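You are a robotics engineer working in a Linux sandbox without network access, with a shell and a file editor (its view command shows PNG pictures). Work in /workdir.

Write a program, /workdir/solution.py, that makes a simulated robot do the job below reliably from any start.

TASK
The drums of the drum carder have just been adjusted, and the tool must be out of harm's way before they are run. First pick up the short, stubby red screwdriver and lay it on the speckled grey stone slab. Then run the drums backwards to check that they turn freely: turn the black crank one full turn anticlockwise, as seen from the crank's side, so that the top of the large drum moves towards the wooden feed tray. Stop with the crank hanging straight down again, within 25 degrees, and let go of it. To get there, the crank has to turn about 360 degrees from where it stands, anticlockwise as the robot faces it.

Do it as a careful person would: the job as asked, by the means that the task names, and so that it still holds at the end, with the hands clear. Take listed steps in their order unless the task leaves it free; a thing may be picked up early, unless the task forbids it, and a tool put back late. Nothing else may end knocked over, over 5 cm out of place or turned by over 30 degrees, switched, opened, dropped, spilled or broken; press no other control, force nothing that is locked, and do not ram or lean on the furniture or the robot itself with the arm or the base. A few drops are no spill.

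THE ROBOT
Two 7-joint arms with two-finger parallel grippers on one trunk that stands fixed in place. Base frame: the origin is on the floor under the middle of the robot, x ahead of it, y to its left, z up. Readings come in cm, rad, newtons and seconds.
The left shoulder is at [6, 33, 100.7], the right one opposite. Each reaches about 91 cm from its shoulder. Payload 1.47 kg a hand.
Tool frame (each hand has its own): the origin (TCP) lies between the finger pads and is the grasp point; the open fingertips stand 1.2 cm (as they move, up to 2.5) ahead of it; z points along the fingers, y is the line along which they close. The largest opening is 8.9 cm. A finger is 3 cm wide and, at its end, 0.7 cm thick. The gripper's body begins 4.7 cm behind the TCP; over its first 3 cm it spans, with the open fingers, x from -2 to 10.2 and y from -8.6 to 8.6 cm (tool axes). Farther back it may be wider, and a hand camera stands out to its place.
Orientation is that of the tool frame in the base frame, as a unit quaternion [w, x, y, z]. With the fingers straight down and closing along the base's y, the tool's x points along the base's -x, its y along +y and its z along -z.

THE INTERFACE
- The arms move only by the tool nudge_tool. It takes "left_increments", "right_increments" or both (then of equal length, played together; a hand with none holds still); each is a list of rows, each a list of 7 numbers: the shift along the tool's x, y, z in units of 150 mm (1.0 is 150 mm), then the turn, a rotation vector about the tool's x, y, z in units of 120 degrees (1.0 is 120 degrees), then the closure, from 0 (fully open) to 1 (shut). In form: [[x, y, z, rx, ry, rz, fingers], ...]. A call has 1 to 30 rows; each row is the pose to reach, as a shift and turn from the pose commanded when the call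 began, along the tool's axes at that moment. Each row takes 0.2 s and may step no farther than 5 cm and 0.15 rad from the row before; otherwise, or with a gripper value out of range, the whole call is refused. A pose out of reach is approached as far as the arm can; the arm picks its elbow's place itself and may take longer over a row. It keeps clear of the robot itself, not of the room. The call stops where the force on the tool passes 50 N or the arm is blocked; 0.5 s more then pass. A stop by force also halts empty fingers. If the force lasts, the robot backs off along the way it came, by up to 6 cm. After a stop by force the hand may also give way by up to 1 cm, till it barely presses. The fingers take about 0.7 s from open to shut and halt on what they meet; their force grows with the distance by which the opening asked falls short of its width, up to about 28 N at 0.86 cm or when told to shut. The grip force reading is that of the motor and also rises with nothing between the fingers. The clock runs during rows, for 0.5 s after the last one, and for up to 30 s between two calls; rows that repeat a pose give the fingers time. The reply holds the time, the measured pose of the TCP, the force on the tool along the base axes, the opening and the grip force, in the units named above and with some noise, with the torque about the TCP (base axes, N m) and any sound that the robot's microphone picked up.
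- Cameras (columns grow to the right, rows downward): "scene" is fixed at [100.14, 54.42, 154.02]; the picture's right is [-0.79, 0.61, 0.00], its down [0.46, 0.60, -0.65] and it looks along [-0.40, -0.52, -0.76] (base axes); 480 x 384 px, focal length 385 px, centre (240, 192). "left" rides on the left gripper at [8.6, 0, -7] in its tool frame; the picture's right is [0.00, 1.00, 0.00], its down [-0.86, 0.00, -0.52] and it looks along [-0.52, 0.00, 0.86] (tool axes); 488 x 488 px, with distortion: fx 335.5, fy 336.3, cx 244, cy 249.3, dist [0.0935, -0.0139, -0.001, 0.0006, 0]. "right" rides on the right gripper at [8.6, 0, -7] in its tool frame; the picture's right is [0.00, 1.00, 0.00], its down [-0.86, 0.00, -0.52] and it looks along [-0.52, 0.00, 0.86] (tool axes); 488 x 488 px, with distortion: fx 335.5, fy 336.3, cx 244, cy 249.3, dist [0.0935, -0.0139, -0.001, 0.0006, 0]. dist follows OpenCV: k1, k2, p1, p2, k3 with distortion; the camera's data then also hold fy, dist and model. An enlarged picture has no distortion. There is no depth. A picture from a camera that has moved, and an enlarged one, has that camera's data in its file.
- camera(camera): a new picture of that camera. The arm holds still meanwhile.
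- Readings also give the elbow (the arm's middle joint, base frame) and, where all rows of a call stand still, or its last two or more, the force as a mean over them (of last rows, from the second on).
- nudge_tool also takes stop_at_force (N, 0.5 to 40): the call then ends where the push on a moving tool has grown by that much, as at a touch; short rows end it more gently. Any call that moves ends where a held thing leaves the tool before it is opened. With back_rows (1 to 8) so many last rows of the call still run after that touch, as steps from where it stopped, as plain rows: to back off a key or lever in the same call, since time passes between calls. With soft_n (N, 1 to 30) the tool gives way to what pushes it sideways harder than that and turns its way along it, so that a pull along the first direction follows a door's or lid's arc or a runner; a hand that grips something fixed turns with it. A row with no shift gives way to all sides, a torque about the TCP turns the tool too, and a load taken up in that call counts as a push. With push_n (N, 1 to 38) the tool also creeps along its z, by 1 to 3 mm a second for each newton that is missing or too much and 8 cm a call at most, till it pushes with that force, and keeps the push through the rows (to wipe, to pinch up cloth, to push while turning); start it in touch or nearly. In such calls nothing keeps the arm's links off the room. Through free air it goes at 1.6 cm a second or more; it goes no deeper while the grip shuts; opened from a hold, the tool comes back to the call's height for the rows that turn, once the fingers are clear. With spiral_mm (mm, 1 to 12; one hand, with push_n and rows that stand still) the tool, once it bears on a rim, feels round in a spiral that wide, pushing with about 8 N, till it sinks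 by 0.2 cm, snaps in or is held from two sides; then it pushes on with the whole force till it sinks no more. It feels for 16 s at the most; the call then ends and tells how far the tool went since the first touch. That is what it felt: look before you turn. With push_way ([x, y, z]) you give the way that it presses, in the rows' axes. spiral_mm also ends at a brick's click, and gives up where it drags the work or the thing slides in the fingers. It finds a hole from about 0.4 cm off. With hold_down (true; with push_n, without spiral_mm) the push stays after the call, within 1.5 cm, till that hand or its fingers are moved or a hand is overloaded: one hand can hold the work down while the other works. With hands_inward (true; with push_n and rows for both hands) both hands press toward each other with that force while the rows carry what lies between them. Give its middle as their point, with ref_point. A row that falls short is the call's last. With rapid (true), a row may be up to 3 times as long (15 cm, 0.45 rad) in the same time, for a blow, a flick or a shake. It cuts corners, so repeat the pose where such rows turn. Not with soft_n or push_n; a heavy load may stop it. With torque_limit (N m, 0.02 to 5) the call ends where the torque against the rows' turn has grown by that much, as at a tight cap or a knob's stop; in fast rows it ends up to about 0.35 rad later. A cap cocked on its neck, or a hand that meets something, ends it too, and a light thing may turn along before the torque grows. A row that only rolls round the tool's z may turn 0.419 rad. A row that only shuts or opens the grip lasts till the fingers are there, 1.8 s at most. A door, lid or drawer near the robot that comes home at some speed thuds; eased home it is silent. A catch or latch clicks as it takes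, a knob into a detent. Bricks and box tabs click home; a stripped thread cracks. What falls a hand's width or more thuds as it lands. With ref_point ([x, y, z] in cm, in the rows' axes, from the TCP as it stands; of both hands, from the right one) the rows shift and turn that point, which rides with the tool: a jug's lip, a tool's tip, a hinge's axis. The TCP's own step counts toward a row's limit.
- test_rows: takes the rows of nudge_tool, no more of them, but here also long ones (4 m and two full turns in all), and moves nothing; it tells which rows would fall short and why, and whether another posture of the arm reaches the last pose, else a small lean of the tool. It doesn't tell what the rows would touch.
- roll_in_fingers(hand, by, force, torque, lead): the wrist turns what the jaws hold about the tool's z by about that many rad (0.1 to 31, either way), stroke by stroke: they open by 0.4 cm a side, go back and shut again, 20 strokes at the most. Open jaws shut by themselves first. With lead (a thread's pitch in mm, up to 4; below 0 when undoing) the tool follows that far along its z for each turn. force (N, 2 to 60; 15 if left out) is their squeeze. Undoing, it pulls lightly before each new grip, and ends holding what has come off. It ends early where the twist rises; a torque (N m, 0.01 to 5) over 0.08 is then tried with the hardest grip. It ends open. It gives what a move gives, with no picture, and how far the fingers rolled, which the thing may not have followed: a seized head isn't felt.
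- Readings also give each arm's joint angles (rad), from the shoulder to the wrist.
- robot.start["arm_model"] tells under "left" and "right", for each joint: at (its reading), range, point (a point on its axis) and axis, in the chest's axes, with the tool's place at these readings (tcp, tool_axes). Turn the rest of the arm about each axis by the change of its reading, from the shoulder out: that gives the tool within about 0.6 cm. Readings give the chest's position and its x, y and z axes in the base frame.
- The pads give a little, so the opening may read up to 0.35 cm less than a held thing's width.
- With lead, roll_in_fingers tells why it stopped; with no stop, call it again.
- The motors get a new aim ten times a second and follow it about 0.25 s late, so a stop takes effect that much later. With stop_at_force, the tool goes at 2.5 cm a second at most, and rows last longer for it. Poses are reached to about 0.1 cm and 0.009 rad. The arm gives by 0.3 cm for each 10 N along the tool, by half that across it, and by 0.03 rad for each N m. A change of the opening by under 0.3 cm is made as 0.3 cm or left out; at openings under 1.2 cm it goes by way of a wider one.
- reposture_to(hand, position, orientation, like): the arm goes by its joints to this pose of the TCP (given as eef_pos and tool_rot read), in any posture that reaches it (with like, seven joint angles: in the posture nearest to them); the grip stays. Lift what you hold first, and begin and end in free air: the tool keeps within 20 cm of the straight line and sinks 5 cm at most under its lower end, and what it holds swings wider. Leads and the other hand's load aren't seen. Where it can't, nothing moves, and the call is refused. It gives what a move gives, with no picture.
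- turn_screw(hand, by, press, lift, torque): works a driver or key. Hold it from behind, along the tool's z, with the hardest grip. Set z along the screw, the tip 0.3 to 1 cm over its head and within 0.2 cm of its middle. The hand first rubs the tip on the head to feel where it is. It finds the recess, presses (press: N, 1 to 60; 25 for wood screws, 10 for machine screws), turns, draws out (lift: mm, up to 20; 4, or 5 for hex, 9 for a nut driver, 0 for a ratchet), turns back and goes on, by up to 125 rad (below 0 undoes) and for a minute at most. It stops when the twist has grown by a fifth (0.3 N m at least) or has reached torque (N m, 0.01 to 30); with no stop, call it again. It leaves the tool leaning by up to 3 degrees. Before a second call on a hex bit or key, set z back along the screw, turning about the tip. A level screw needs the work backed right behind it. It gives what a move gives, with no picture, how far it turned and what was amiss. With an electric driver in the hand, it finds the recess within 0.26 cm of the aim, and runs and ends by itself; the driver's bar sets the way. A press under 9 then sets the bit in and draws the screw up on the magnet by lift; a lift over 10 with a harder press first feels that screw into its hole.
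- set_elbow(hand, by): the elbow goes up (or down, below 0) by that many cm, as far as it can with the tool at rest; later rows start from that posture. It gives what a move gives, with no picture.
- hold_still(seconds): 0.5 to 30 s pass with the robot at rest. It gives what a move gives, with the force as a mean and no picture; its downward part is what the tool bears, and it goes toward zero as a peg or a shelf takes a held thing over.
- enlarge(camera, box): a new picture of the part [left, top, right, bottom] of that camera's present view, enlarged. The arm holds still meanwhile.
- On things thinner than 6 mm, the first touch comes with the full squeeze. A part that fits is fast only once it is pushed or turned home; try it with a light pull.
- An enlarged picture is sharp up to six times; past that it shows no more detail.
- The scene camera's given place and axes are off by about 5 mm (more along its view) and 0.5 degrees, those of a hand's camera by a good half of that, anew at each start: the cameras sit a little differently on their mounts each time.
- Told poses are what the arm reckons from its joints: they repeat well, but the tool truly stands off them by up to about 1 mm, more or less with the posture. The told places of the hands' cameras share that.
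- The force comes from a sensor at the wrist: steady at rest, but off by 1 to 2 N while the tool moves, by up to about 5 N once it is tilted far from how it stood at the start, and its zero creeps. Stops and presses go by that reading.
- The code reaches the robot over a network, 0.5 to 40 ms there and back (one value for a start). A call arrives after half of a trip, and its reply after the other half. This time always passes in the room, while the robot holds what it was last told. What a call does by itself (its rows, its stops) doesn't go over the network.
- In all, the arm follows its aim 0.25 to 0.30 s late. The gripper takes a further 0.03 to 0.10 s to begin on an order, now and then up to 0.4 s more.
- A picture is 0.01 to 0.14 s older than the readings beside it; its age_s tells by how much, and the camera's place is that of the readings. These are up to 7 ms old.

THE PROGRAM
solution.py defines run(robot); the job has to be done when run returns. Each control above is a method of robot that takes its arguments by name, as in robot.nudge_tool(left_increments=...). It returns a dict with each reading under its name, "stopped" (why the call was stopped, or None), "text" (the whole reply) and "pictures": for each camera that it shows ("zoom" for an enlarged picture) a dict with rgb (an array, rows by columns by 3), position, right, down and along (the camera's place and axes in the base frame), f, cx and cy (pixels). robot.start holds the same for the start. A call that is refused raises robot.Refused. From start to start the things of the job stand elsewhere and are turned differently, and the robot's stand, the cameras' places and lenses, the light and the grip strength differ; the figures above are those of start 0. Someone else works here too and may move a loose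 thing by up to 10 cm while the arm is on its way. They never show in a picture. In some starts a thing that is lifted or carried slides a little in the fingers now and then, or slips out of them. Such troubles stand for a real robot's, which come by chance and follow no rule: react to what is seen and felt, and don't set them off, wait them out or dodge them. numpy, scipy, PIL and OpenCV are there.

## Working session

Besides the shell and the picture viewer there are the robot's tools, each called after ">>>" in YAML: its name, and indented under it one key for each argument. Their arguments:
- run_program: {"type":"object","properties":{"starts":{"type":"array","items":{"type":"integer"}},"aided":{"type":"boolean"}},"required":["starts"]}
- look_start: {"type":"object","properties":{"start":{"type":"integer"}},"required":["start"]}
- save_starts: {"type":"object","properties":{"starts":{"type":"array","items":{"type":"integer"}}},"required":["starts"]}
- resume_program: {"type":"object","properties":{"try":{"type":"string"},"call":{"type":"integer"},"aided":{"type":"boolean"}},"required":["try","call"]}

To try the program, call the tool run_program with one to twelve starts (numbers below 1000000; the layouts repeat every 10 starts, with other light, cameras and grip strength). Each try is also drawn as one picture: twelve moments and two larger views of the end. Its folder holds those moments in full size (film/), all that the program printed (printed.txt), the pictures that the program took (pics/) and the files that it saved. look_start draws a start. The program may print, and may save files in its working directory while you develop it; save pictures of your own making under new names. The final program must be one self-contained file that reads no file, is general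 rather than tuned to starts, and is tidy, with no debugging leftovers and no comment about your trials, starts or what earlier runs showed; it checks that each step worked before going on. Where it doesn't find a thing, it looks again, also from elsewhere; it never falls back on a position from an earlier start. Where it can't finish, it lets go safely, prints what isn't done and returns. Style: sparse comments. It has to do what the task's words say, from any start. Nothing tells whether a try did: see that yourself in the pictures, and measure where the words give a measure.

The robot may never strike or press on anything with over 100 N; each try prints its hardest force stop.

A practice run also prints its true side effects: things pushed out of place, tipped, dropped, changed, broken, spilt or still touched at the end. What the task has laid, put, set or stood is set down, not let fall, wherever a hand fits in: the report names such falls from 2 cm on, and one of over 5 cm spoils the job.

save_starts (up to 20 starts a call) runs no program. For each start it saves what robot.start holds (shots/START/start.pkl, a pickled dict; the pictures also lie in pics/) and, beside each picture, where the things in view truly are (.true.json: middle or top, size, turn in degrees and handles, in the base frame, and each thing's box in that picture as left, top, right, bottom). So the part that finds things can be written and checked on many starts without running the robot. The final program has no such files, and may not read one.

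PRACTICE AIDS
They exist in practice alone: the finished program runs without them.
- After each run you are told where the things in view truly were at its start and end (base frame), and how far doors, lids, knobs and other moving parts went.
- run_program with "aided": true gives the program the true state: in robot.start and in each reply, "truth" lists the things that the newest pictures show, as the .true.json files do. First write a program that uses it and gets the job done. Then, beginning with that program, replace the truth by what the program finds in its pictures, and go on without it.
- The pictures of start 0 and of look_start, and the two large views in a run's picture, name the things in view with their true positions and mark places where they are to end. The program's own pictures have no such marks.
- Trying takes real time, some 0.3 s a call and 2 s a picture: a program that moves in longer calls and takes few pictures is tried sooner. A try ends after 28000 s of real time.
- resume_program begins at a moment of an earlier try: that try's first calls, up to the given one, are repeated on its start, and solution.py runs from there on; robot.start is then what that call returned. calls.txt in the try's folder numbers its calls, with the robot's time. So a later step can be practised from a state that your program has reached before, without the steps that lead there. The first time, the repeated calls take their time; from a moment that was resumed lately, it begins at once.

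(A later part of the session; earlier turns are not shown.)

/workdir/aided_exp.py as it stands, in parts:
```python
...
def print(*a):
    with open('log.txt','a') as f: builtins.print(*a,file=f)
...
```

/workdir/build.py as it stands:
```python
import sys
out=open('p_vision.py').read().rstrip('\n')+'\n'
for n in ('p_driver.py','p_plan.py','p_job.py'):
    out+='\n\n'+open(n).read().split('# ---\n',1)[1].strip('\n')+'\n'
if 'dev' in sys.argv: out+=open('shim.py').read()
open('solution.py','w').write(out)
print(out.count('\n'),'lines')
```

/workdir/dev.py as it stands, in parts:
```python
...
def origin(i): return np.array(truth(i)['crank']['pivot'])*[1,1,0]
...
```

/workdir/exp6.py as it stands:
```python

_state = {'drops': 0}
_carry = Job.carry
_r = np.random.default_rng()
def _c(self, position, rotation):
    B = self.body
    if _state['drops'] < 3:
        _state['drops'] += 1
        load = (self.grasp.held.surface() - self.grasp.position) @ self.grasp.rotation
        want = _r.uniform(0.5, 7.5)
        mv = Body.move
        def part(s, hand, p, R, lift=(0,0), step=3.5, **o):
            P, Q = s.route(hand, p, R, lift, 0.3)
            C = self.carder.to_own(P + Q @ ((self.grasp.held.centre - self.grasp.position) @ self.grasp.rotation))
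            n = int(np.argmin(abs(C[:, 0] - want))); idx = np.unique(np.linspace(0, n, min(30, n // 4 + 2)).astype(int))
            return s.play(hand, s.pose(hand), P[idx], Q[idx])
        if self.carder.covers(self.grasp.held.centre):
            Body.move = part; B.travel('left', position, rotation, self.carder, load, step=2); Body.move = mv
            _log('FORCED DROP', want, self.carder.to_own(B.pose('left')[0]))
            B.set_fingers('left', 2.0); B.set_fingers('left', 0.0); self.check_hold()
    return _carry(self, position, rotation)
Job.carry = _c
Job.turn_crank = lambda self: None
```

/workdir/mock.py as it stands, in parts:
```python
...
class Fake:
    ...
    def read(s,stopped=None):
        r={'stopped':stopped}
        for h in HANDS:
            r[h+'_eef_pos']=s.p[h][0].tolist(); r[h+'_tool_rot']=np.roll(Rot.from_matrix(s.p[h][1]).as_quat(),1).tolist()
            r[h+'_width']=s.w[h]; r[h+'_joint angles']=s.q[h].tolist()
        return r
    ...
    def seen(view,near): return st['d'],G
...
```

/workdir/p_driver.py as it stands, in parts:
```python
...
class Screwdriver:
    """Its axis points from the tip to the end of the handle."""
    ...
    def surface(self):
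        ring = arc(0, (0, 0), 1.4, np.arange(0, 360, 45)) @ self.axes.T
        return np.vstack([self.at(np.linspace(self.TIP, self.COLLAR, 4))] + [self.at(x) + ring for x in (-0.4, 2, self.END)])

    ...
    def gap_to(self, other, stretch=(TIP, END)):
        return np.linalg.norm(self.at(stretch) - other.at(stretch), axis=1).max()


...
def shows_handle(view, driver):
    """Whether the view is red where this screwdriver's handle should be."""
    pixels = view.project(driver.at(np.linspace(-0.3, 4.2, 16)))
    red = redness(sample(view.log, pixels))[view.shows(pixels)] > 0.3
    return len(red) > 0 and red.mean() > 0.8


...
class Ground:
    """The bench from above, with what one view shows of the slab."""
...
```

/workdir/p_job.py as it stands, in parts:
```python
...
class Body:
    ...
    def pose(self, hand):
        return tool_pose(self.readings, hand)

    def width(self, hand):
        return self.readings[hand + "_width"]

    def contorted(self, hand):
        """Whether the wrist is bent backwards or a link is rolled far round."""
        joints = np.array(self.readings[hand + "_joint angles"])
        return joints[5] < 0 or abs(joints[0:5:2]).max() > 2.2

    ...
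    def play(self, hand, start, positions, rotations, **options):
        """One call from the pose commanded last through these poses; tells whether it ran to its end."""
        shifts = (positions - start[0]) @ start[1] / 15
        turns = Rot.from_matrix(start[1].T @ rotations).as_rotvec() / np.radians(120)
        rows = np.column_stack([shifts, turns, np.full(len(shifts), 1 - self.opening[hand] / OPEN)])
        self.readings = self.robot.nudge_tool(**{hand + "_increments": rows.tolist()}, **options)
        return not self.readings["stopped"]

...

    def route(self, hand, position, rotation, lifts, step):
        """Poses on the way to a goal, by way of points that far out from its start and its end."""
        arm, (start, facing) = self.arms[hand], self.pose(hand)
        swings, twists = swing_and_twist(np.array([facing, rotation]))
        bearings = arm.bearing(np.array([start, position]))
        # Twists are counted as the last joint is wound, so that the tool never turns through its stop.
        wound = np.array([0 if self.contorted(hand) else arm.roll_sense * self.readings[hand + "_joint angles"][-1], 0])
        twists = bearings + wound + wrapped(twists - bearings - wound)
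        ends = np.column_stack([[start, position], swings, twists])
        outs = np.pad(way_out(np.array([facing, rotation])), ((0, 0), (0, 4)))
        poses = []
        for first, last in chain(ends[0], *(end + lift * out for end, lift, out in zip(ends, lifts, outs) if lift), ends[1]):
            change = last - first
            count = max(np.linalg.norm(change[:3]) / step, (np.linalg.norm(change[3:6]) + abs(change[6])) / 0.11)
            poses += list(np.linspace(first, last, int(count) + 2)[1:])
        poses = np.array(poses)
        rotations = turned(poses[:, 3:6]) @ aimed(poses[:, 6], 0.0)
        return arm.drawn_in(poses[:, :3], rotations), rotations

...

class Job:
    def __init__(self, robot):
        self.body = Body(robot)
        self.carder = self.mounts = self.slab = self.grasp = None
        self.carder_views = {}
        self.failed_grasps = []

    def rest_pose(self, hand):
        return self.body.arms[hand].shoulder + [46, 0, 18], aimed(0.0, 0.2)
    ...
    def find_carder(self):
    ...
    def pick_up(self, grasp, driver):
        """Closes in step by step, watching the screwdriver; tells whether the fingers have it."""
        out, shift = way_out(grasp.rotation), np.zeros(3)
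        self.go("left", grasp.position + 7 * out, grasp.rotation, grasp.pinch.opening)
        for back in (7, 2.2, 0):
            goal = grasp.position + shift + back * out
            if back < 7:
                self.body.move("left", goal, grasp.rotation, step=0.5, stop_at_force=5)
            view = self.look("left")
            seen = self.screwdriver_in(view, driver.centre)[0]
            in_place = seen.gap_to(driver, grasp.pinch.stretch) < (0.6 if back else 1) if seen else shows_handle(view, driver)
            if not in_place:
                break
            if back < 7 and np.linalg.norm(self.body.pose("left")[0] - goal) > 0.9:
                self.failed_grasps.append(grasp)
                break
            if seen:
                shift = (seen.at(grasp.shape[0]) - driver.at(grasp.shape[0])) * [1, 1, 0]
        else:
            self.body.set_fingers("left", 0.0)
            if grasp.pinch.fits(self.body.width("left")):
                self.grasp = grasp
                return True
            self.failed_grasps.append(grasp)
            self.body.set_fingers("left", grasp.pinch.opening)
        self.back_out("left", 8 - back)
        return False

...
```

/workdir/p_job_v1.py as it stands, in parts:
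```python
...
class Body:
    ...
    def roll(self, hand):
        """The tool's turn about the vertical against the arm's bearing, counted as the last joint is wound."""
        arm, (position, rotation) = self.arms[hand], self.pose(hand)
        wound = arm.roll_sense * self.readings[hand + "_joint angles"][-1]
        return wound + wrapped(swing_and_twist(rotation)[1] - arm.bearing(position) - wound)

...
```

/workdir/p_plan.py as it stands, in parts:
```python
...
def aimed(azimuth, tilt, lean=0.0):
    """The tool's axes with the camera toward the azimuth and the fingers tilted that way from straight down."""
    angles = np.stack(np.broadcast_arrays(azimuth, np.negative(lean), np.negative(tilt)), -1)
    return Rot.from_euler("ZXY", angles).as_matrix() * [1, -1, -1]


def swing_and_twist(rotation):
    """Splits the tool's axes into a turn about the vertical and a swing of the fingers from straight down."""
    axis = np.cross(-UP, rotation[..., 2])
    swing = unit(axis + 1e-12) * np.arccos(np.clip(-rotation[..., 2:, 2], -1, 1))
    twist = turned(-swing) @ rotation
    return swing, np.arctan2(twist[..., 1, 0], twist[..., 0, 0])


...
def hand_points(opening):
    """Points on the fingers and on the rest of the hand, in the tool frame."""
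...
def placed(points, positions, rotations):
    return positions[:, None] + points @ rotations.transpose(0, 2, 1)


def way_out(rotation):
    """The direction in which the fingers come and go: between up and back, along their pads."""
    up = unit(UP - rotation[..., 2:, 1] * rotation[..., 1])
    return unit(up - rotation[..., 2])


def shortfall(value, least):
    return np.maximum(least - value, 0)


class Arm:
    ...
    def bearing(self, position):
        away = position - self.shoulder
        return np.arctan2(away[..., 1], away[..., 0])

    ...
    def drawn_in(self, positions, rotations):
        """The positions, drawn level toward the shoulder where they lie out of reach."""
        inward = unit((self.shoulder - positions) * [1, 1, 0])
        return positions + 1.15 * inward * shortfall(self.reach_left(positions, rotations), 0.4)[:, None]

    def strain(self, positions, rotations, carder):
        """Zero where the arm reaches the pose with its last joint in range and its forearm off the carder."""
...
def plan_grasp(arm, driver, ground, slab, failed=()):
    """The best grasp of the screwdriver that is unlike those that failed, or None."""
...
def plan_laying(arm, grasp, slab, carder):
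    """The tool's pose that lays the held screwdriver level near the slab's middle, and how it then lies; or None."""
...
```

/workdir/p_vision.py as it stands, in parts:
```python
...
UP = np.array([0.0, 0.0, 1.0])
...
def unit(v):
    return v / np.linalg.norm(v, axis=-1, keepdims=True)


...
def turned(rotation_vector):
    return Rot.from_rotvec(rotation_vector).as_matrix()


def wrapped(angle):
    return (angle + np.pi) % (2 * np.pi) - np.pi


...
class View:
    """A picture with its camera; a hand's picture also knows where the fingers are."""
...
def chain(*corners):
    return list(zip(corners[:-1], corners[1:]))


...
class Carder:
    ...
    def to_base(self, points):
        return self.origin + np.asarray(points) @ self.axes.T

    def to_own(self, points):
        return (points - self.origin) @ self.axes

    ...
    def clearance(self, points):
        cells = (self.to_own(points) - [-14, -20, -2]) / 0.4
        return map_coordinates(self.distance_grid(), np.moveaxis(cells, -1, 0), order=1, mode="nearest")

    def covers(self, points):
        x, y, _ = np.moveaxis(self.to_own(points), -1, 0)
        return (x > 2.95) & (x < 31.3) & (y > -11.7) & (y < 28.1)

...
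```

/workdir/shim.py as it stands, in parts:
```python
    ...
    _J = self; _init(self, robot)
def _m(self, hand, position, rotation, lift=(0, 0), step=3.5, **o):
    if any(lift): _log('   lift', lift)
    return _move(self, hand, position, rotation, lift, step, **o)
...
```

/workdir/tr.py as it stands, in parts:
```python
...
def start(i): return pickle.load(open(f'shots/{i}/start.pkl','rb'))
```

```bash
cd /workdir && python3 - <<'E'
s=open('p_job.py').read()
s=s.replace('''            in_place = seen.gap_to(driver, grasp.pinch.stretch) < (0.6 if back else 1) if seen else shows_handle(view, driver)
            if not in_place:
                break
''','''            leeway = 0.6 if back else 1.0
            if not (seen.gap_to(driver, grasp.pinch.stretch) < leeway if seen else shows_handle(view, driver)):
                break
''')
a=s.index('    def route('); b=s.index('class Job')
new='''    def route(self, hand, position, rotation, detour, step):
        """Poses on the way to a goal; the detour tells how far out from the start and the end it goes, and how far left."""
        arm, (start, facing) = self.arms[hand], self.pose(hand)
        swings, twists = swing_and_twist(np.array([facing, rotation]))
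        bearings = arm.bearing(np.array([start, position]))
        # Twists are counted as the last joint is wound, so that the tool never turns through its stop.
        wound = np.array([0 if self.contorted(hand) else arm.roll_sense * self.readings[hand + "_joint angles"][-1], 0])
        twists = bearings + wound + wrapped(twists - bearings - wound)
        ends = np.column_stack([[start, position], swings, twists])
        left = unit(np.cross(UP, position - start) + 1e-9)
        outs = np.pad(way_out(np.array([facing, rotation])) * np.c_[detour[:2]].T + detour[2] * left, ((0, 0), (0, 4)))
        poses = []
        for first, last in chain(ends[0], *(end + out for end, out in zip(ends, outs) if out.any()), ends[1]):
            change = last - first
            count = max(np.linalg.norm(change[:3]) / step, (np.linalg.norm(change[3:6]) + abs(change[6])) / 0.11)
            poses += list(np.linspace(first, last, int(count) + 2)[1:])
        poses = np.array(poses)
        rotations = turned(poses[:, 3:6]) @ aimed(poses[:, 6], 0.0)
        return arm.drawn_in(poses[:, :3], rotations), rotations

    def move(self, hand, position, rotation, detour=(0, 0, 0), step=3.5, **options):
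        """Tells whether the tool got there."""
        positions, rotations = self.route(hand, position, rotation, detour, step)
        for rows in np.array_split(np.arange(len(positions)), len(positions) // 21 + 1):
            if not self.play(hand, self.pose(hand), positions[rows], rotations[rows], **options):
                return False
            there, facing = self.pose(hand)
            askew = Rot.from_matrix(facing.T @ rotations[rows[-1]]).magnitude()
            if np.linalg.norm(there - positions[rows[-1]]) > 1 or askew > 0.035:
                return False
        return True

    def travel(self, hand, position, rotation, carder, load=(), step=3.5):
        """Moves by the lowest way that keeps the hand and its load clear of the carder and the bench."""
        points = np.vstack([*hand_points(round(self.width(hand), 1)), *load])

        def crowding(detour):
            positions, rotations = self.route(hand, position, rotation, detour, 0.8)
            swept = placed(points, positions, rotations)
            room = np.minimum(carder.clearance(swept), swept[..., 2] - carder.origin[2] - Ground.SLAB_THICKNESS).min(1)
            near_ends = [room[end] + 0.3 * np.linalg.norm(positions - positions[end], axis=1) for end in (0, -1)]
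            return shortfall(room, np.minimum(np.minimum(*near_ends), 2.5) - 0.2).max()

        lifts = (0, 2, 4, 7, 10, 15, 22)
        choices = sorted(product(lifts, lifts, (0, -3, -6) if len(load) else (0,)), key=lambda d: np.dot(d, (1, 1.5, -0.5)))
        clear = next((detour for detour in choices if crowding(detour) == 0), None)
        return self.move(hand, position, rotation, clear or min(choices, key=crowding), step)


'''
new=new.replace("np.c_[detour[:2]].T","np.array(detour)[:2, None]")
open('p_job.py','w').write(s[:a]+new+s[b:])
E
awk 'length>125' p_job.py
cat > t48.py <<'E'
import pickle, types, time, glob
from p_job import *
np.set_printoptions(precision=1, suppress=True, linewidth=200)
import json
for s in range(10):
    st=pickle.load(open(f'shots/{s}/start.pkl','rb'))
    J=Job(types.SimpleNamespace(start=st)); J.find_carder(); c=J.carder; B=J.body
    g=Ground(View(st['pictures']['scene']),c)
    for own,dy,ds in (((15.3,23.3),0,(0,0)),((12.8,23.6),6,(0,-3))):
        dr=Screwdriver(c.to_base((*own,5.93)),c.place[3]+np.radians(dy)); slab=J.slab+c.axes[:,:2]@ds
        G=plan_grasp(B.arms['left'],dr,g,slab); L=plan_laying(B.arms['left'],G,slab,c)
        if not L: print(s,'no laying'); continue
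        p,R,laid=L
        B.readings=dict(st); B.readings['left_eef_pos']=G.position+4*way_out(G.rotation); B.readings['left_tool_rot']=np.roll(Rot.from_matrix(G.rotation).as_quat(),1); B.readings['left_width']=0.6
        B.readings['left_joint angles']=[0,0.5,0,1.2,0,1.2,0]
        load=(G.held.surface()-G.position)@G.rotation; got=[]
        B.move=lambda h,p,R,d,step: got.append(d)
        t=time.time(); B.travel('left',p+4*UP,R,c,load); t=time.time()-t
        P,Q=B.route('left',p+4*UP,R,got[0],0.8); C=P+Q@((G.held.centre-G.position)@G.rotation)
        fall=C[:,2]-1.33-np.where(c.covers(C),g.tray,g.bench)
        print(s,'slab',c.to_own(slab)[:2],got[0],'max fall',round(fall.max(),1),'strain',round(B.arms['left'].strain(P,Q,c).max(),2),round(t,2),'s')
E
python3 t48.py
```

```text
        outs = np.pad(way_out(np.array([facing, rotation])) * np.array(detour)[:2, None] + detour[2] * left, ((0, 0), (0, 4)))
0 slab [-16.7  44.1] (2, 0, -3) max fall 9.9 strain 0.03 0.02 s
0 slab [-16.7  41.1] (2, 0, -3) max fall 10.0 strain 0.06 0.03 s
1 slab [-15.4  44.4] (2, 0, 0) max fall 9.4 strain 0.0 0.02 s
1 slab [-15.4  41.4] (2, 0, -3) max fall 10.0 strain 0.0 0.02 s
2 slab [-14.1  26.7] (4, 0, -6) max fall 12.5 strain 0.06 0.04 s
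2 slab [-14.1  23.7] (4, 0, -6) max fall 12.5 strain 0.0 0.03 s
3 slab [-15.6  24.4] (4, 2, 0) max fall 10.5 strain 0.0 0.04 s
3 slab [-15.6  21.4] (7, 0, 0) max fall 12.4 strain 0.01 0.04 s
4 slab [-13.4  54.2] (2, 0, 0) max fall 9.6 strain 0.0 0.01 s
4 slab [-13.4  51.2] (2, 0, 0) max fall 9.8 strain 0.0 0.01 s
5 slab [-15.9  23.7] (4, 2, 0) max fall 10.6 strain 0.0 0.04 s
5 slab [-15.9  20.7] (2, 2, -3) max fall 9.6 strain 0.0 0.03 s
6 slab [-20.6  21.6] (4, 0, -3) max fall 10.3 strain 0.0 0.03 s
6 slab [-20.6  18.6] (4, 0, -3) max fall 10.7 strain 0.0 0.02 s
7 slab [-16.3  28.9] (2, 0, -6) max fall 10.5 strain 0.05 0.02 s
7 slab [-16.3  25.9] (2, 2, 0) max fall 9.5 strain 0.0 0.02 s
8 slab [-13.5  40.8] (2, 0, -3) max fall 9.9 strain 0.0 0.01 s
8 slab [-13.5  37.8] (2, 0, -3) max fall 10.0 strain 0.0 0.02 s
9 slab [-13.8  47.3] (2, 0, 0) max fall 9.4 strain 0.0 0.01 s
9 slab [-13.8  44.3] (2, 0, 0) max fall 9.5 strain 0.0 0.01 s
```

```bash
cd /workdir && python3 - <<'E'
s=open('p_job.py').read()
s=s.replace('''        left = unit(np.cross(UP, position - start) + 1e-9)
        outs = np.pad(way_out(np.array([facing, rotation])) * np.array(detour)[:2, None] + detour[2] * left, ((0, 0), (0, 4)))
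        poses = []
        for first, last in chain(ends[0], *(end + out for end, out in zip(ends, outs) if out.any()), ends[1]):
''','''        aside = detour[2] * unit(np.cross(position - start, UP) + 1e-9)
        outs = np.pad([detour[0] * way_out(facing) + aside, detour[1] * way_out(rotation) + aside], ((0, 0), (0, 4)))
        poses = []
        for first, last in chain(ends[0], *(ends + outs)[outs.any(1)], ends[1]):
''')
s=s.replace('''"""Poses on the way to a goal; the detour tells how far out from the start and the end it goes, and how far left."""''','''"""Poses on the way to a goal, with a detour of (cm out from the start, out from the end, to the right)."""''')
s=s.replace('''        lifts = (0, 2, 4, 7, 10, 15, 22)
        choices = sorted(product(lifts, lifts, (0, -3, -6) if len(load) else (0,)), key=lambda d: np.dot(d, (1, 1.5, -0.5)))
''','''        lifts, asides = (0, 2, 4, 7, 10, 15, 22), (0, 3.5) if len(load) else (0,)
        choices = sorted(product(lifts, lifts, asides), key=lambda detour: np.dot(detour, (1, 1.5, 1)))
''')
open('p_job.py','w').write(s)
E
awk 'length>125' p_job.py; sed -i 's/((12.8,23.6),6,(0,-3)))/((12.8,23.6),6,(0,-3)),((15.3,23.3),0,(-2,-6)))/' t48.py; python3 t48.py; sed -i 's/lift=(0, 0), step/lift=(0, 0, 0), step/' shim.py; sed -i 's/lift=(0,0), step/lift=(0,0,0), step/' exp6.py
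```

```text
0 slab [-16.7  44.1] (4, 0, 0) max fall 10.9 strain 0.0 0.02 s
0 slab [-16.7  41.1] (4, 0, 0) max fall 10.8 strain 0.01 0.01 s
0 slab [-18.7  38.1] (4, 0, 0) max fall 10.2 strain 0.0 0.01 s
1 slab [-15.4  44.4] (2, 0, 0) max fall 9.4 strain 0.0 0.01 s
1 slab [-15.4  41.4] (4, 0, 0) max fall 10.8 strain 0.0 0.01 s
1 slab [-17.4  38.4] (4, 0, 0) max fall 10.4 strain 0.0 0.01 s
2 slab [-14.1  26.7] (4, 2, 0) max fall 10.5 strain 0.0 0.03 s
2 slab [-14.1  23.7] (4, 2, 0) max fall 10.8 strain 0.0 0.02 s
2 slab [-16.1  20.7] (4, 2, 3.5) max fall 10.7 strain 0.0 0.04 s
3 slab [-15.6  24.3] (4, 2, 0) max fall 10.5 strain 0.0 0.02 s
3 slab [-15.6  21.3] (7, 0, 0) max fall 12.4 strain 0.04 0.02 s
3 slab [-17.6  18.3] (4, 2, 3.5) max fall 10.8 strain 0.0 0.05 s
4 slab [-13.4  54.2] (2, 0, 0) max fall 9.6 strain 0.0 0.01 s
4 slab [-13.4  51.2] (2, 0, 0) max fall 9.7 strain 0.0 0.0 s
4 slab [-15.4  48.2] (2, 0, 0) max fall 9.5 strain 0.0 0.01 s
5 slab [-15.9  23.5] (2, 4, 0) max fall 10.1 strain 0.0 0.02 s
5 slab [-15.9  20.5] (2, 2, 3.5) max fall 9.6 strain 0.0 0.02 s
5 slab [-17.9  17.5] (4, 2, 3.5) max fall 10.8 strain 0.0 0.04 s
6 slab [-20.5  21.6] (4, 0, 3.5) max fall 10.3 strain 0.0 0.03 s
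6 slab [-20.5  18.6] (4, 0, 3.5) max fall 10.7 strain 0.0 0.02 s
6 slab [-22.5  15.6] (7, 2, 3.5) max fall 13.1 strain 0.0 0.06 s
7 slab [-16.3  28.9] (4, 2, 0) max fall 10.6 strain 0.0 0.02 s
7 slab [-16.3  25.9] (2, 2, 0) max fall 9.5 strain 0.0 0.01 s
7 slab [-18.3  22.9] (4, 2, 0) max fall 10.7 strain 0.0 0.02 s
8 slab [-13.5  40.8] (4, 0, 0) max fall 10.7 strain 0.0 0.01 s
8 slab [-13.5  37.8] (4, 0, 0) max fall 10.4 strain 0.0 0.01 s
8 slab [-15.5  34.8] (2, 0, 3.5) max fall 10.0 strain 0.0 0.02 s
9 slab [-13.8  47.3] (2, 0, 0) max fall 9.4 strain 0.0 0.01 s
9 slab [-13.8  44.3] (2, 0, 0) max fall 9.4 strain 0.0 0.01 s
9 slab [-15.8  41.3] (4, 0, 0) max fall 10.6 strain 0.0 0.01 s
```

```bash
cd /workdir && python3 build.py && python3 -m pyflakes solution.py 2>&1 | head; awk 'length>125' solution.py; grep -n "#" solution.py
```

```text
1278 lines
python3.13: No module named pyflakes
495:            grain[light > np.log(240)] = 60  # glare wipes out the speckles
680:    # The screwdriver swings into line with the pads as they close.
749:    # Sideways the handle would only roll under the fingers, so they bear on it at a slant from behind.
868:        # Twists are counted as the last joint is wound, so that the tool never turns through its stop.
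```

>>> run_program:
  starts: [9000,9111,9222,9333,9444,9555,9666,9777,9888,9999,10033,10146]

```text
start 9000: the program ran to its end; ended at 134 s after 65 calls; force stops 0; side effects: none; picture: runs/037_start9000/film.png
truly, at the start (base frame, cm): stubby screwdriver middle [80.3, -9.9, 85.9], turned 135.0 degrees; granite slab middle [72.4, 27.5, 80.8], turned 11.0 degrees; crank middle [52.3, -15.7, 87.0], turned to 0.0 degrees (shut 0.0, open 360.0); crank side rear block screw middle [53.8, -20.1, 93.2], turned to -0.0 degrees (shut 0.0, open 360.0); crank side bearing block middle [55.1, -18.7, 91.1], slid to -0.08 (shut -0.2, open 0.4); crank side front block screw middle [59.0, -14.9, 93.2], turned to -0.0 degrees (shut 0.0, open 360.0); yellow hold-down lever middle [46.6, -29.7, 88.8], turned to 0.0 degrees (shut 0.0, open 90.0); hold-down jaw middle [48.6, -27.7, 87.9], slid to -0.01 (shut -0.1, open 0.2); rear cap screw middle [63.5, -10.3, 92.9], turned to -0.0 degrees (shut 0.0, open 360.0); fibre guard middle [64.8, -11.4, 92.9], slid to 0.0 (shut 0.0, open 0.8); fibre guard screw middle [64.8, -11.5, 92.8], turned to -0.0 degrees (shut 0.0, open 360.0); large drum middle [64.7, -27.5, 90.0], turned to 0.0 degrees (shut 0.0, open 360.0); crank grip middle [47.5, -12.9, 79.8], turned to 0.0 degrees (shut 0.0, open 360.0); front cap screw middle [68.3, -5.4, 92.9], turned to -0.0 degrees (shut 0.0, open 360.0); ink pad middle [36.1, 26.9, 80.8], turned 135.0 degrees; drum carder middle [70.8, -21.8, 87.7], turned 135.0 degrees
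truly, at the end (base frame, cm): stubby screwdriver middle [71.3, 27.0, 82.9], turned 134.0 degrees; granite slab middle [72.4, 27.5, 80.8], turned 11.0 degrees; crank middle [52.3, -15.7, 87.0], turned to -359.0 degrees (shut 0.0, open 360.0); crank side rear block screw middle [53.8, -20.1, 93.2], turned to 0.0 degrees (shut 0.0, open 360.0); yellow hold-down lever middle [46.6, -29.7, 88.8], turned to 0.0 degrees (shut 0.0, open 90.0); crank side bearing block middle [55.1, -18.7, 91.1], slid to -0.08 (shut -0.2, open 0.4); hold-down jaw middle [48.6, -27.7, 87.9], slid to -0.01 (shut -0.1, open 0.2); large drum middle [64.7, -27.5, 90.0], turned to -359.0 degrees (shut 0.0, open 360.0); crank side front block screw middle [59.0, -14.9, 93.2], turned to 0.0 degrees (shut 0.0, open 360.0); pulley side bearing block middle [74.0, -37.7, 91.1], slid to 0.01 (shut -0.2, open 0.4); fibre guard middle [64.8, -11.4, 92.9], slid to 0.0 (shut 0.0, open 0.8); fibre guard screw middle [64.8, -11.5, 92.8], turned to 0.0 degrees (shut 0.0, open 360.0); sponge middle [51.6, 38.9, 81.6]; drum carder middle [70.8, -21.8, 87.7], turned 135.0 degrees; small drum middle [75.3, -18.7, 88.9], turned to -71.8 degrees (shut 0.0, open 360.0); ink pad middle [36.1, 26.9, 80.8], turned 135.0 degrees
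truly, parts that move: crank turns from 0 (shut) to 360 (open) degrees: 0 at the start, -359 to 0.8 on the way, -359 at the end; crank side rear block screw turns from 0 (shut) to 360 (open) degrees: -0 at the start, -0 to -0 on the way, 0 at the end; crank side bearing block slides from -2 (shut) to 4 (open) mm: -0.8 at the start, -0.8 to -0.8 on the way, -0.8 at the end; crank side front block screw turns from 0 (shut) to 360 (open) degrees: -0 at the start, -0 to -0 on the way, 0 at the end; yellow hold-down lever turns from 0 (shut) to 90 (open) degrees: 0 at the start, 0 to 0 on the way, 0 at the end; hold-down jaw slides from -1 (shut) to 2 (open) mm: -0.1 at the start, -0.1 to -0.1 on the way, -0.1 at the end; rear cap screw turns from 0 (shut) to 360 (open) degrees: -0 at the start, -0 to -0 on the way, 0 at the end; fibre guard slides from 0 (shut) to 8 (open) mm: 0 at the start, 0 to 0 on the way, 0 at the end

start 9111: the program ran to its end; ended at 98 s after 47 calls; force stops 0; side effects: none; picture: runs/037_start9111/film.png
truly, at the start (base frame, cm): stubby screwdriver middle [76.8, 0.7, 85.9], turned 135.0 degrees; granite slab middle [70.2, 39.1, 80.8], turned 76.0 degrees; crank middle [48.7, -5.1, 87.0], turned to 0.0 degrees (shut 0.0, open 360.0); crank side rear block screw middle [50.2, -9.5, 93.2], turned to -0.0 degrees (shut 0.0, open 360.0); crank side bearing block middle [51.6, -8.1, 91.1], slid to -0.08 (shut -0.2, open 0.4); yellow hold-down lever middle [43.1, -19.1, 88.8], turned to 0.0 degrees (shut 0.0, open 90.0); hold-down jaw middle [45.1, -17.1, 87.9], slid to -0.01 (shut -0.1, open 0.2); crank side front block screw middle [55.4, -4.3, 93.2], turned to -0.0 degrees (shut 0.0, open 360.0); rear cap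 screw middle [60.0, 0.4, 92.9], turned to -0.0 degrees (shut 0.0, open 360.0); crank grip middle [44.0, -2.2, 79.8], turned to 0.0 degrees (shut 0.0, open 360.0); fibre guard middle [61.3, -0.8, 92.9], slid to 0.0 (shut 0.0, open 0.8); fibre guard screw middle [61.3, -0.9, 92.8], turned to -0.0 degrees (shut 0.0, open 360.0); large drum middle [61.2, -16.9, 90.0], turned to 0.0 degrees (shut 0.0, open 360.0); front cap screw middle [64.8, 5.2, 92.9], turned to -0.0 degrees (shut 0.0, open 360.0); drum carder middle [67.3, -11.2, 87.7], turned 135.0 degrees; small drum middle [71.8, -8.1, 88.9], turned to 0.0 degrees (shut 0.0, open 360.0)
truly, at the end (base frame, cm): stubby screwdriver middle [69.8, 37.3, 82.9], turned 135.0 degrees; granite slab middle [70.2, 39.1, 80.8], turned 76.0 degrees; crank middle [48.8, -5.1, 87.0], turned to -359.2 degrees (shut 0.0, open 360.0); pulley side rear block screw middle [69.2, -28.4, 93.2], turned to 0.0 degrees (shut 0.0, open 360.0); pulley side bearing block middle [70.4, -27.1, 91.1], slid to 0.01 (shut -0.2, open 0.4); yellow hold-down lever middle [43.1, -19.1, 88.8], turned to 0.0 degrees (shut 0.0, open 90.0); large drum middle [61.2, -16.9, 90.0], turned to -359.2 degrees (shut 0.0, open 360.0); hold-down jaw middle [45.1, -17.1, 87.9], slid to -0.01 (shut -0.1, open 0.2); crank side bearing block middle [51.6, -8.1, 91.1], slid to -0.08 (shut -0.2, open 0.4); crank side front block screw middle [55.4, -4.3, 93.2], turned to 0.0 degrees (shut 0.0, open 360.0); sponge middle [48.1, 49.5, 81.6]; fibre guard middle [61.3, -0.8, 92.9], slid to 0.0 (shut 0.0, open 0.8); ink pad middle [32.5, 37.5, 80.8], turned 135.0 degrees; drum carder middle [67.3, -11.2, 87.7], turned 135.0 degrees; small drum middle [71.8, -8.1, 88.9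], turned to -71.8 degrees (shut 0.0, open 360.0)
truly, parts that move: crank turns from 0 (shut) to 360 (open) degrees: 0 at the start, -359.2 to 0.5 on the way, -359.2 at the end; crank side rear block screw turns from 0 (shut) to 360 (open) degrees: -0 at the start, -0 to -0 on the way, 0 at the end; crank side bearing block slides from -2 (shut) to 4 (open) mm: -0.8 at the start, -0.8 to -0.8 on the way, -0.8 at the end; yellow hold-down lever turns from 0 (shut) to 90 (open) degrees: 0 at the start, 0 to 0 on the way, 0 at the end; hold-down jaw slides from -1 (shut) to 2 (open) mm: -0.1 at the start, -0.1 to -0.1 on the way, -0.1 at the end; crank side front block screw turns from 0 (shut) to 360 (open) degrees: -0 at the start, -0 to -0 on the way, 0 at the end; rear cap screw turns from 0 (shut) to 360 (open) degrees: -0 at the start, -0 to -0 on the way, 0 at the end; crank grip turns from 0 (shut) to 360 (open) degrees: 0 at the start, -359.7 to 0.3 on the way, -359.7 at the end

start 9222: the program ran to its end; ended at 100 s after 47 calls; force stops 0; side effects: none; picture: runs/037_start9222/film.png
truly, at the start (base frame, cm): stubby screwdriver middle [73.2, -9.9, 85.9], turned 135.0 degrees; granite slab middle [54.6, 14.3, 80.8], turned 3.0 degrees; crank middle [45.2, -15.7, 87.0], turned to 0.0 degrees (shut 0.0, open 360.0); crank side rear block screw middle [46.7, -20.1, 93.2], turned to -0.0 degrees (shut 0.0, open 360.0); crank side bearing block middle [48.0, -18.7, 91.1], slid to -0.08 (shut -0.2, open 0.4); yellow hold-down lever middle [39.6, -29.7, 88.8], turned to 0.0 degrees (shut 0.0, open 90.0); crank side front block screw middle [51.9, -14.9, 93.2], turned to -0.0 degrees (shut 0.0, open 360.0); hold-down jaw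 middle [41.5, -27.7, 87.9], slid to -0.01 (shut -0.1, open 0.2); rear cap screw middle [56.5, -10.3, 92.9], turned to -0.0 degrees (shut 0.0, open 360.0); fibre guard middle [57.8, -11.4, 92.9], slid to 0.0 (shut 0.0, open 0.8); fibre guard screw middle [57.8, -11.5, 92.8], turned to -0.0 degrees (shut 0.0, open 360.0); large drum middle [57.6, -27.5, 90.0], turned to 0.0 degrees (shut 0.0, open 360.0); crank grip middle [40.5, -12.9, 79.8], turned to 0.0 degrees (shut 0.0, open 360.0); ink pad middle [29.0, 26.9, 80.8], turned 135.0 degrees; front cap screw middle [61.2, -5.4, 92.9], turned to -0.0 degrees (shut 0.0, open 360.0); sponge middle [44.5, 38.9, 81.6]
truly, at the end (base frame, cm): stubby screwdriver middle [53.6, 14.0, 82.9], turned 135.0 degrees; granite slab middle [54.6, 14.3, 80.8], turned 3.0 degrees; crank middle [45.2, -15.7, 87.0], turned to -359.9 degrees (shut 0.0, open 360.0); pulley side rear block screw middle [65.6, -39.0, 93.2], turned to 0.0 degrees (shut 0.0, open 360.0); large drum middle [57.6, -27.5, 90.0], turned to -359.9 degrees (shut 0.0, open 360.0); crank side front block screw middle [51.9, -14.9, 93.2], turned to -0.0 degrees (shut 0.0, open 360.0); crank side bearing block middle [48.0, -18.7, 91.1], slid to -0.08 (shut -0.2, open 0.4); pulley side bearing block middle [66.9, -37.7, 91.1], slid to 0.01 (shut -0.2, open 0.4); yellow hold-down lever middle [39.6, -29.7, 88.8], turned to 0.0 degrees (shut 0.0, open 90.0); hold-down jaw middle [41.5, -27.7, 87.9], slid to -0.01 (shut -0.1, open 0.2); fibre guard middle [57.8, -11.4, 92.9], slid to 0.0 (shut 0.0, open 0.8); fibre guard screw middle [57.8, -11.5, 92.8], turned to -0.0 degrees (shut 0.0, open 360.0); rear cap screw middle [56.5, -10.3, 92.9], turned to -0.0 degrees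 (shut 0.0, open 360.0); small drum middle [68.2, -18.7, 88.9], turned to -72.0 degrees (shut 0.0, open 360.0); drum carder middle [63.8, -21.8, 87.7], turned 135.0 degrees; sponge middle [44.5, 38.9, 81.6]
truly, parts that move: crank turns from 0 (shut) to 360 (open) degrees: 0 at the start, -359.9 to 0.1 on the way, -359.9 at the end; crank side rear block screw turns from 0 (shut) to 360 (open) degrees: -0 at the start, -0 to -0 on the way, 0 at the end; crank side bearing block slides from -2 (shut) to 4 (open) mm: -0.8 at the start, -0.8 to -0.8 on the way, -0.8 at the end; yellow hold-down lever turns from 0 (shut) to 90 (open) degrees: 0 at the start, 0 to 0 on the way, 0 at the end; crank side front block screw turns from 0 (shut) to 360 (open) degrees: -0 at the start, -0 to -0 on the way, -0 at the end; hold-down jaw slides from -1 (shut) to 2 (open) mm: -0.1 at the start, -0.1 to -0.1 on the way, -0.1 at the end; rear cap screw turns from 0 (shut) to 360 (open) degrees: -0 at the start, -0 to -0 on the way, -0 at the end; fibre guard slides from 0 (shut) to 8 (open) mm: 0 at the start, 0 to 0 on the way, 0 at the end

start 9333: the program ran to its end; ended at 96 s after 47 calls; force stops 0; side effects: none; picture: runs/037_start9333/film.png
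truly, at the start (base frame, cm): stubby screwdriver middle [80.3, -2.8, 85.9], turned 135.0 degrees; granite slab middle [59.8, 20.3, 80.8], turned 3.0 degrees; crank middle [52.3, -8.6, 87.0], turned to 0.0 degrees (shut 0.0, open 360.0); crank side rear block screw middle [53.8, -13.0, 93.2], turned to -0.0 degrees (shut 0.0, open 360.0); yellow hold-down lever middle [46.6, -22.7, 88.8], turned to 0.0 degrees (shut 0.0, open 90.0); hold-down jaw middle [48.6, -20.6, 87.9], slid to -0.01 (shut -0.1, open 0.2); crank side bearing block middle [55.1, -11.6, 91.1], slid to -0.08 (shut -0.2, open 0.4); crank side front block screw middle [59.0, -7.8, 93.2], turned to -0.0 degrees (shut 0.0, open 360.0); ink pad middle [36.1, 34.0, 80.8], turned 135.0 degrees; crank grip middle [47.5, -5.8, 79.8], turned to 0.0 degrees (shut 0.0, open 360.0); rear cap screw middle [63.5, -3.2, 92.9], turned to -0.0 degrees (shut 0.0, open 360.0); fibre guard middle [64.8, -4.3, 92.9], slid to 0.0 (shut 0.0, open 0.8); fibre guard screw middle [64.8, -4.5, 92.8], turned to -0.0 degrees (shut 0.0, open 360.0); large drum middle [64.7, -20.4, 90.0], turned to 0.0 degrees (shut 0.0, open 360.0); front cap screw middle [68.3, 1.7, 92.9], turned to -0.0 degrees (shut 0.0, open 360.0); sponge middle [51.6, 46.0, 81.6]
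truly, at the end (base frame, cm): stubby screwdriver middle [59.0, 19.9, 82.9], turned 135.0 degrees; granite slab middle [59.8, 20.3, 80.8], turned 2.0 degrees; crank middle [52.3, -8.6, 87.0], turned to -360.0 degrees (shut 0.0, open 360.0); yellow hold-down lever middle [46.6, -22.7, 88.8], turned to 0.0 degrees (shut 0.0, open 90.0); crank side rear block screw middle [53.8, -13.0, 93.2], turned to 0.0 degrees (shut 0.0, open 360.0); pulley side rear block screw middle [72.7, -31.9, 93.2], turned to 0.0 degrees (shut 0.0, open 360.0); hold-down jaw middle [48.6, -20.6, 87.9], slid to -0.01 (shut -0.1, open 0.2); large drum middle [64.7, -20.4, 90.0], turned to -360.0 degrees (shut 0.0, open 360.0); crank side bearing block middle [55.1, -11.6, 91.1], slid to -0.08 (shut -0.2, open 0.4); pulley side bearing block middle [74.0, -30.6, 91.1], slid to 0.01 (shut -0.2, open 0.4); crank side front block screw middle [59.0, -7.8, 93.2], turned to 0.0 degrees (shut 0.0, open 360.0); pulley side front block screw middle [77.9, -26.7, 93.2], turned to 0.0 degrees (shut 0.0, open 360.0); sponge middle [51.6, 46.0, 81.6]; fibre guard middle [64.8, -4.3, 92.9], slid to 0.0 (shut 0.0, open 0.8); ink pad middle [36.1, 34.0, 80.8], turned 135.0 degrees; drum carder middle [70.8, -14.7, 87.7], turned 135.0 degrees
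truly, parts that move: crank turns from 0 (shut) to 360 (open) degrees: 0 at the start, -360 to 0.1 on the way, -360 at the end; crank side rear block screw turns from 0 (shut) to 360 (open) degrees: -0 at the start, -0 to -0 on the way, 0 at the end; yellow hold-down lever turns from 0 (shut) to 90 (open) degrees: 0 at the start, 0 to 0 on the way, 0 at the end; hold-down jaw slides from -1 (shut) to 2 (open) mm: -0.1 at the start, -0.1 to -0.1 on the way, -0.1 at the end; crank side bearing block slides from -2 (shut) to 4 (open) mm: -0.8 at the start, -0.8 to -0.8 on the way, -0.8 at the end; crank side front block screw turns from 0 (shut) to 360 (open) degrees: -0 at the start, -0 to -0 on the way, 0 at the end; crank grip turns from 0 (shut) to 360 (open) degrees: 0 at the start, -360.5 to 0 on the way, -360.1 at the end; rear cap screw turns from 0 (shut) to 360 (open) degrees: -0 at the start, -0 to -0 on the way, 0 at the end

start 9444: the program ran to its end; ended at 131 s after 63 calls; force stops 0; side effects: none; picture: runs/037_start9444/film.png
truly, at the start (base frame, cm): stubby screwdriver middle [80.3, -2.8, 85.9], turned 135.0 degrees; granite slab middle [81.2, 38.9, 80.8], turned 39.0 degrees; crank middle [52.3, -8.6, 87.0], turned to 0.0 degrees (shut 0.0, open 360.0); crank side rear block screw middle [53.8, -13.0, 93.2], turned to -0.0 degrees (shut 0.0, open 360.0); yellow hold-down lever middle [46.6, -22.7, 88.8], turned to 0.0 degrees (shut 0.0, open 90.0); crank side bearing block middle [55.1, -11.6, 91.1], slid to -0.08 (shut -0.2, open 0.4); hold-down jaw middle [48.6, -20.6, 87.9], slid to -0.01 (shut -0.1, open 0.2); crank side front block screw middle [59.0, -7.8, 93.2], turned to -0.0 degrees (shut 0.0, open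 360.0); rear cap screw middle [63.5, -3.2, 92.9], turned to -0.0 degrees (shut 0.0, open 360.0); crank grip middle [47.5, -5.8, 79.8], turned to 0.0 degrees (shut 0.0, open 360.0); fibre guard middle [64.8, -4.3, 92.9], slid to 0.0 (shut 0.0, open 0.8); fibre guard screw middle [64.8, -4.5, 92.8], turned to -0.0 degrees (shut 0.0, open 360.0); ink pad middle [36.1, 34.0, 80.8], turned 135.0 degrees; large drum middle [64.7, -20.4, 90.0], turned to 0.0 degrees (shut 0.0, open 360.0); front cap screw middle [68.3, 1.7, 92.9], turned to -0.0 degrees (shut 0.0, open 360.0); drum carder middle [70.8, -14.7, 87.7], turned 135.0 degrees
truly, at the end (base frame, cm): stubby screwdriver middle [80.4, 39.7, 82.9], turned 136.0 degrees; granite slab middle [81.2, 38.9, 80.8], turned 39.0 degrees; crank middle [52.3, -8.6, 87.0], turned to -359.4 degrees (shut 0.0, open 360.0); yellow hold-down lever middle [46.6, -22.7, 88.8], turned to 0.0 degrees (shut 0.0, open 90.0); hold-down jaw middle [48.6, -20.6, 87.9], slid to -0.01 (shut -0.1, open 0.2); large drum middle [64.7, -20.4, 90.0], turned to -359.4 degrees (shut 0.0, open 360.0); crank side bearing block middle [55.1, -11.6, 91.1], slid to -0.08 (shut -0.2, open 0.4); pulley side bearing block middle [74.0, -30.6, 91.1], slid to 0.01 (shut -0.2, open 0.4); sponge middle [51.6, 46.0, 81.6]; fibre guard middle [64.8, -4.3, 92.9], slid to 0.0 (shut 0.0, open 0.8); ink pad middle [36.1, 34.0, 80.8], turned 135.0 degrees; drum carder middle [70.8, -14.7, 87.7], turned 135.0 degrees; small drum middle [75.3, -11.7, 88.9], turned to -71.9 degrees (shut 0.0, open 360.0)
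truly, parts that move: crank turns from 0 (shut) to 360 (open) degrees: 0 at the start, -359.4 to 1.1 on the way, -359.4 at the end; crank side rear block screw turns from 0 (shut) to 360 (open) degrees: -0 at the start, -0 to -0 on the way, 0 at the end; yellow hold-down lever turns from 0 (shut) to 90 (open) degrees: 0 at the start, 0 to 0 on the way, 0 at the end; crank side bearing block slides from -2 (shut) to 4 (open) mm: -0.8 at the start, -0.8 to -0.8 on the way, -0.8 at the end; hold-down jaw slides from -1 (shut) to 2 (open) mm: -0.1 at the start, -0.1 to -0.1 on the way, -0.1 at the end; crank side front block screw turns from 0 (shut) to 360 (open) degrees: -0 at the start, -0 to -0 on the way, 0 at the end; rear cap screw turns from 0 (shut) to 360 (open) degrees: -0 at the start, -0 to -0 on the way, 0 at the end; crank grip turns from 0 (shut) to 360 (open) degrees: 0 at the start, -360.2 to 0.5 on the way, -359.5 at the end

start 9555: the program ran to its end; ended at 98 s after 48 calls; force stops 0; side effects: none; picture: runs/037_start9555/film.png
truly, at the start (base frame, cm): stubby screwdriver middle [73.2, -9.9, 85.9], turned 135.0 degrees; granite slab middle [50.2, 12.0, 80.8], turned 138.0 degrees; crank middle [45.2, -15.7, 87.0], turned to 0.0 degrees (shut 0.0, open 360.0); crank side rear block screw middle [46.7, -20.1, 93.2], turned to -0.0 degrees (shut 0.0, open 360.0); crank side bearing block middle [48.0, -18.7, 91.1], slid to -0.08 (shut -0.2, open 0.4); yellow hold-down lever middle [39.6, -29.7, 88.8], turned to 0.0 degrees (shut 0.0, open 90.0); crank side front block screw middle [51.9, -14.9, 93.2], turned to -0.0 degrees (shut 0.0, open 360.0); hold-down jaw middle [41.5, -27.7, 87.9], slid to -0.01 (shut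 -0.1, open 0.2); rear cap screw middle [56.5, -10.3, 92.9], turned to -0.0 degrees (shut 0.0, open 360.0); fibre guard middle [57.8, -11.4, 92.9], slid to 0.0 (shut 0.0, open 0.8); fibre guard screw middle [57.8, -11.5, 92.8], turned to -0.0 degrees (shut 0.0, open 360.0); front cap screw middle [61.2, -5.4, 92.9], turned to -0.0 degrees (shut 0.0, open 360.0); large drum middle [57.6, -27.5, 90.0], turned to 0.0 degrees (shut 0.0, open 360.0); crank grip middle [40.5, -12.9, 79.8], turned to 0.0 degrees (shut 0.0, open 360.0); ink pad middle [29.0, 26.9, 80.8], turned 135.0 degrees; drum carder middle [63.8, -21.8, 87.7], turned 135.0 degrees
truly, at the end (base frame, cm): stubby screwdriver middle [51.4, 12.3, 82.9], turned 135.0 degrees; granite slab middle [50.2, 12.0, 80.8], turned 138.0 degrees; crank middle [45.2, -15.7, 87.0], turned to -359.4 degrees (shut 0.0, open 360.0); crank side rear block screw middle [46.7, -20.1, 93.2], turned to -0.0 degrees (shut 0.0, open 360.0); pulley side rear block screw middle [65.7, -39.0, 93.2], turned to -0.0 degrees (shut 0.0, open 360.0); large drum middle [57.6, -27.5, 90.0], turned to -359.4 degrees (shut 0.0, open 360.0); crank side bearing block middle [48.0, -18.7, 91.1], slid to -0.08 (shut -0.2, open 0.4); crank side front block screw middle [51.9, -14.9, 93.2], turned to 0.0 degrees (shut 0.0, open 360.0); pulley side bearing block middle [66.9, -37.7, 91.1], slid to 0.01 (shut -0.2, open 0.4); yellow hold-down lever middle [39.6, -29.7, 88.8], turned to 0.0 degrees (shut 0.0, open 90.0); hold-down jaw middle [41.5, -27.7, 87.9], slid to -0.01 (shut -0.1, open 0.2); fibre guard middle [57.8, -11.4, 92.9], slid to 0.0 (shut 0.0, open 0.8); fibre guard screw middle [57.8, -11.5, 92.8], turned to -0.0 degrees (shut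 0.0, open 360.0); rear cap screw middle [56.5, -10.3, 92.9], turned to -0.0 degrees (shut 0.0, open 360.0); small drum middle [68.2, -18.7, 88.9], turned to -71.9 degrees (shut 0.0, open 360.0); drum carder middle [63.8, -21.8, 87.7], turned 135.0 degrees
truly, parts that move: crank turns from 0 (shut) to 360 (open) degrees: 0 at the start, -359.4 to 0.6 on the way, -359.4 at the end; crank side rear block screw turns from 0 (shut) to 360 (open) degrees: -0 at the start, -0 to -0 on the way, -0 at the end; crank side bearing block slides from -2 (shut) to 4 (open) mm: -0.8 at the start, -0.8 to -0.8 on the way, -0.8 at the end; yellow hold-down lever turns from 0 (shut) to 90 (open) degrees: 0 at the start, 0 to 0 on the way, 0 at the end; crank side front block screw turns from 0 (shut) to 360 (open) degrees: -0 at the start, -0 to -0 on the way, 0 at the end; hold-down jaw slides from -1 (shut) to 2 (open) mm: -0.1 at the start, -0.1 to -0.1 on the way, -0.1 at the end; rear cap screw turns from 0 (shut) to 360 (open) degrees: -0 at the start, -0 to -0 on the way, -0 at the end; fibre guard slides from 0 (shut) to 8 (open) mm: 0 at the start, 0 to 0 on the way, 0 at the end

start 9666: the program ran to its end; ended at 112 s after 54 calls; force stops 0; side effects: none; picture: runs/037_start9666/film.png
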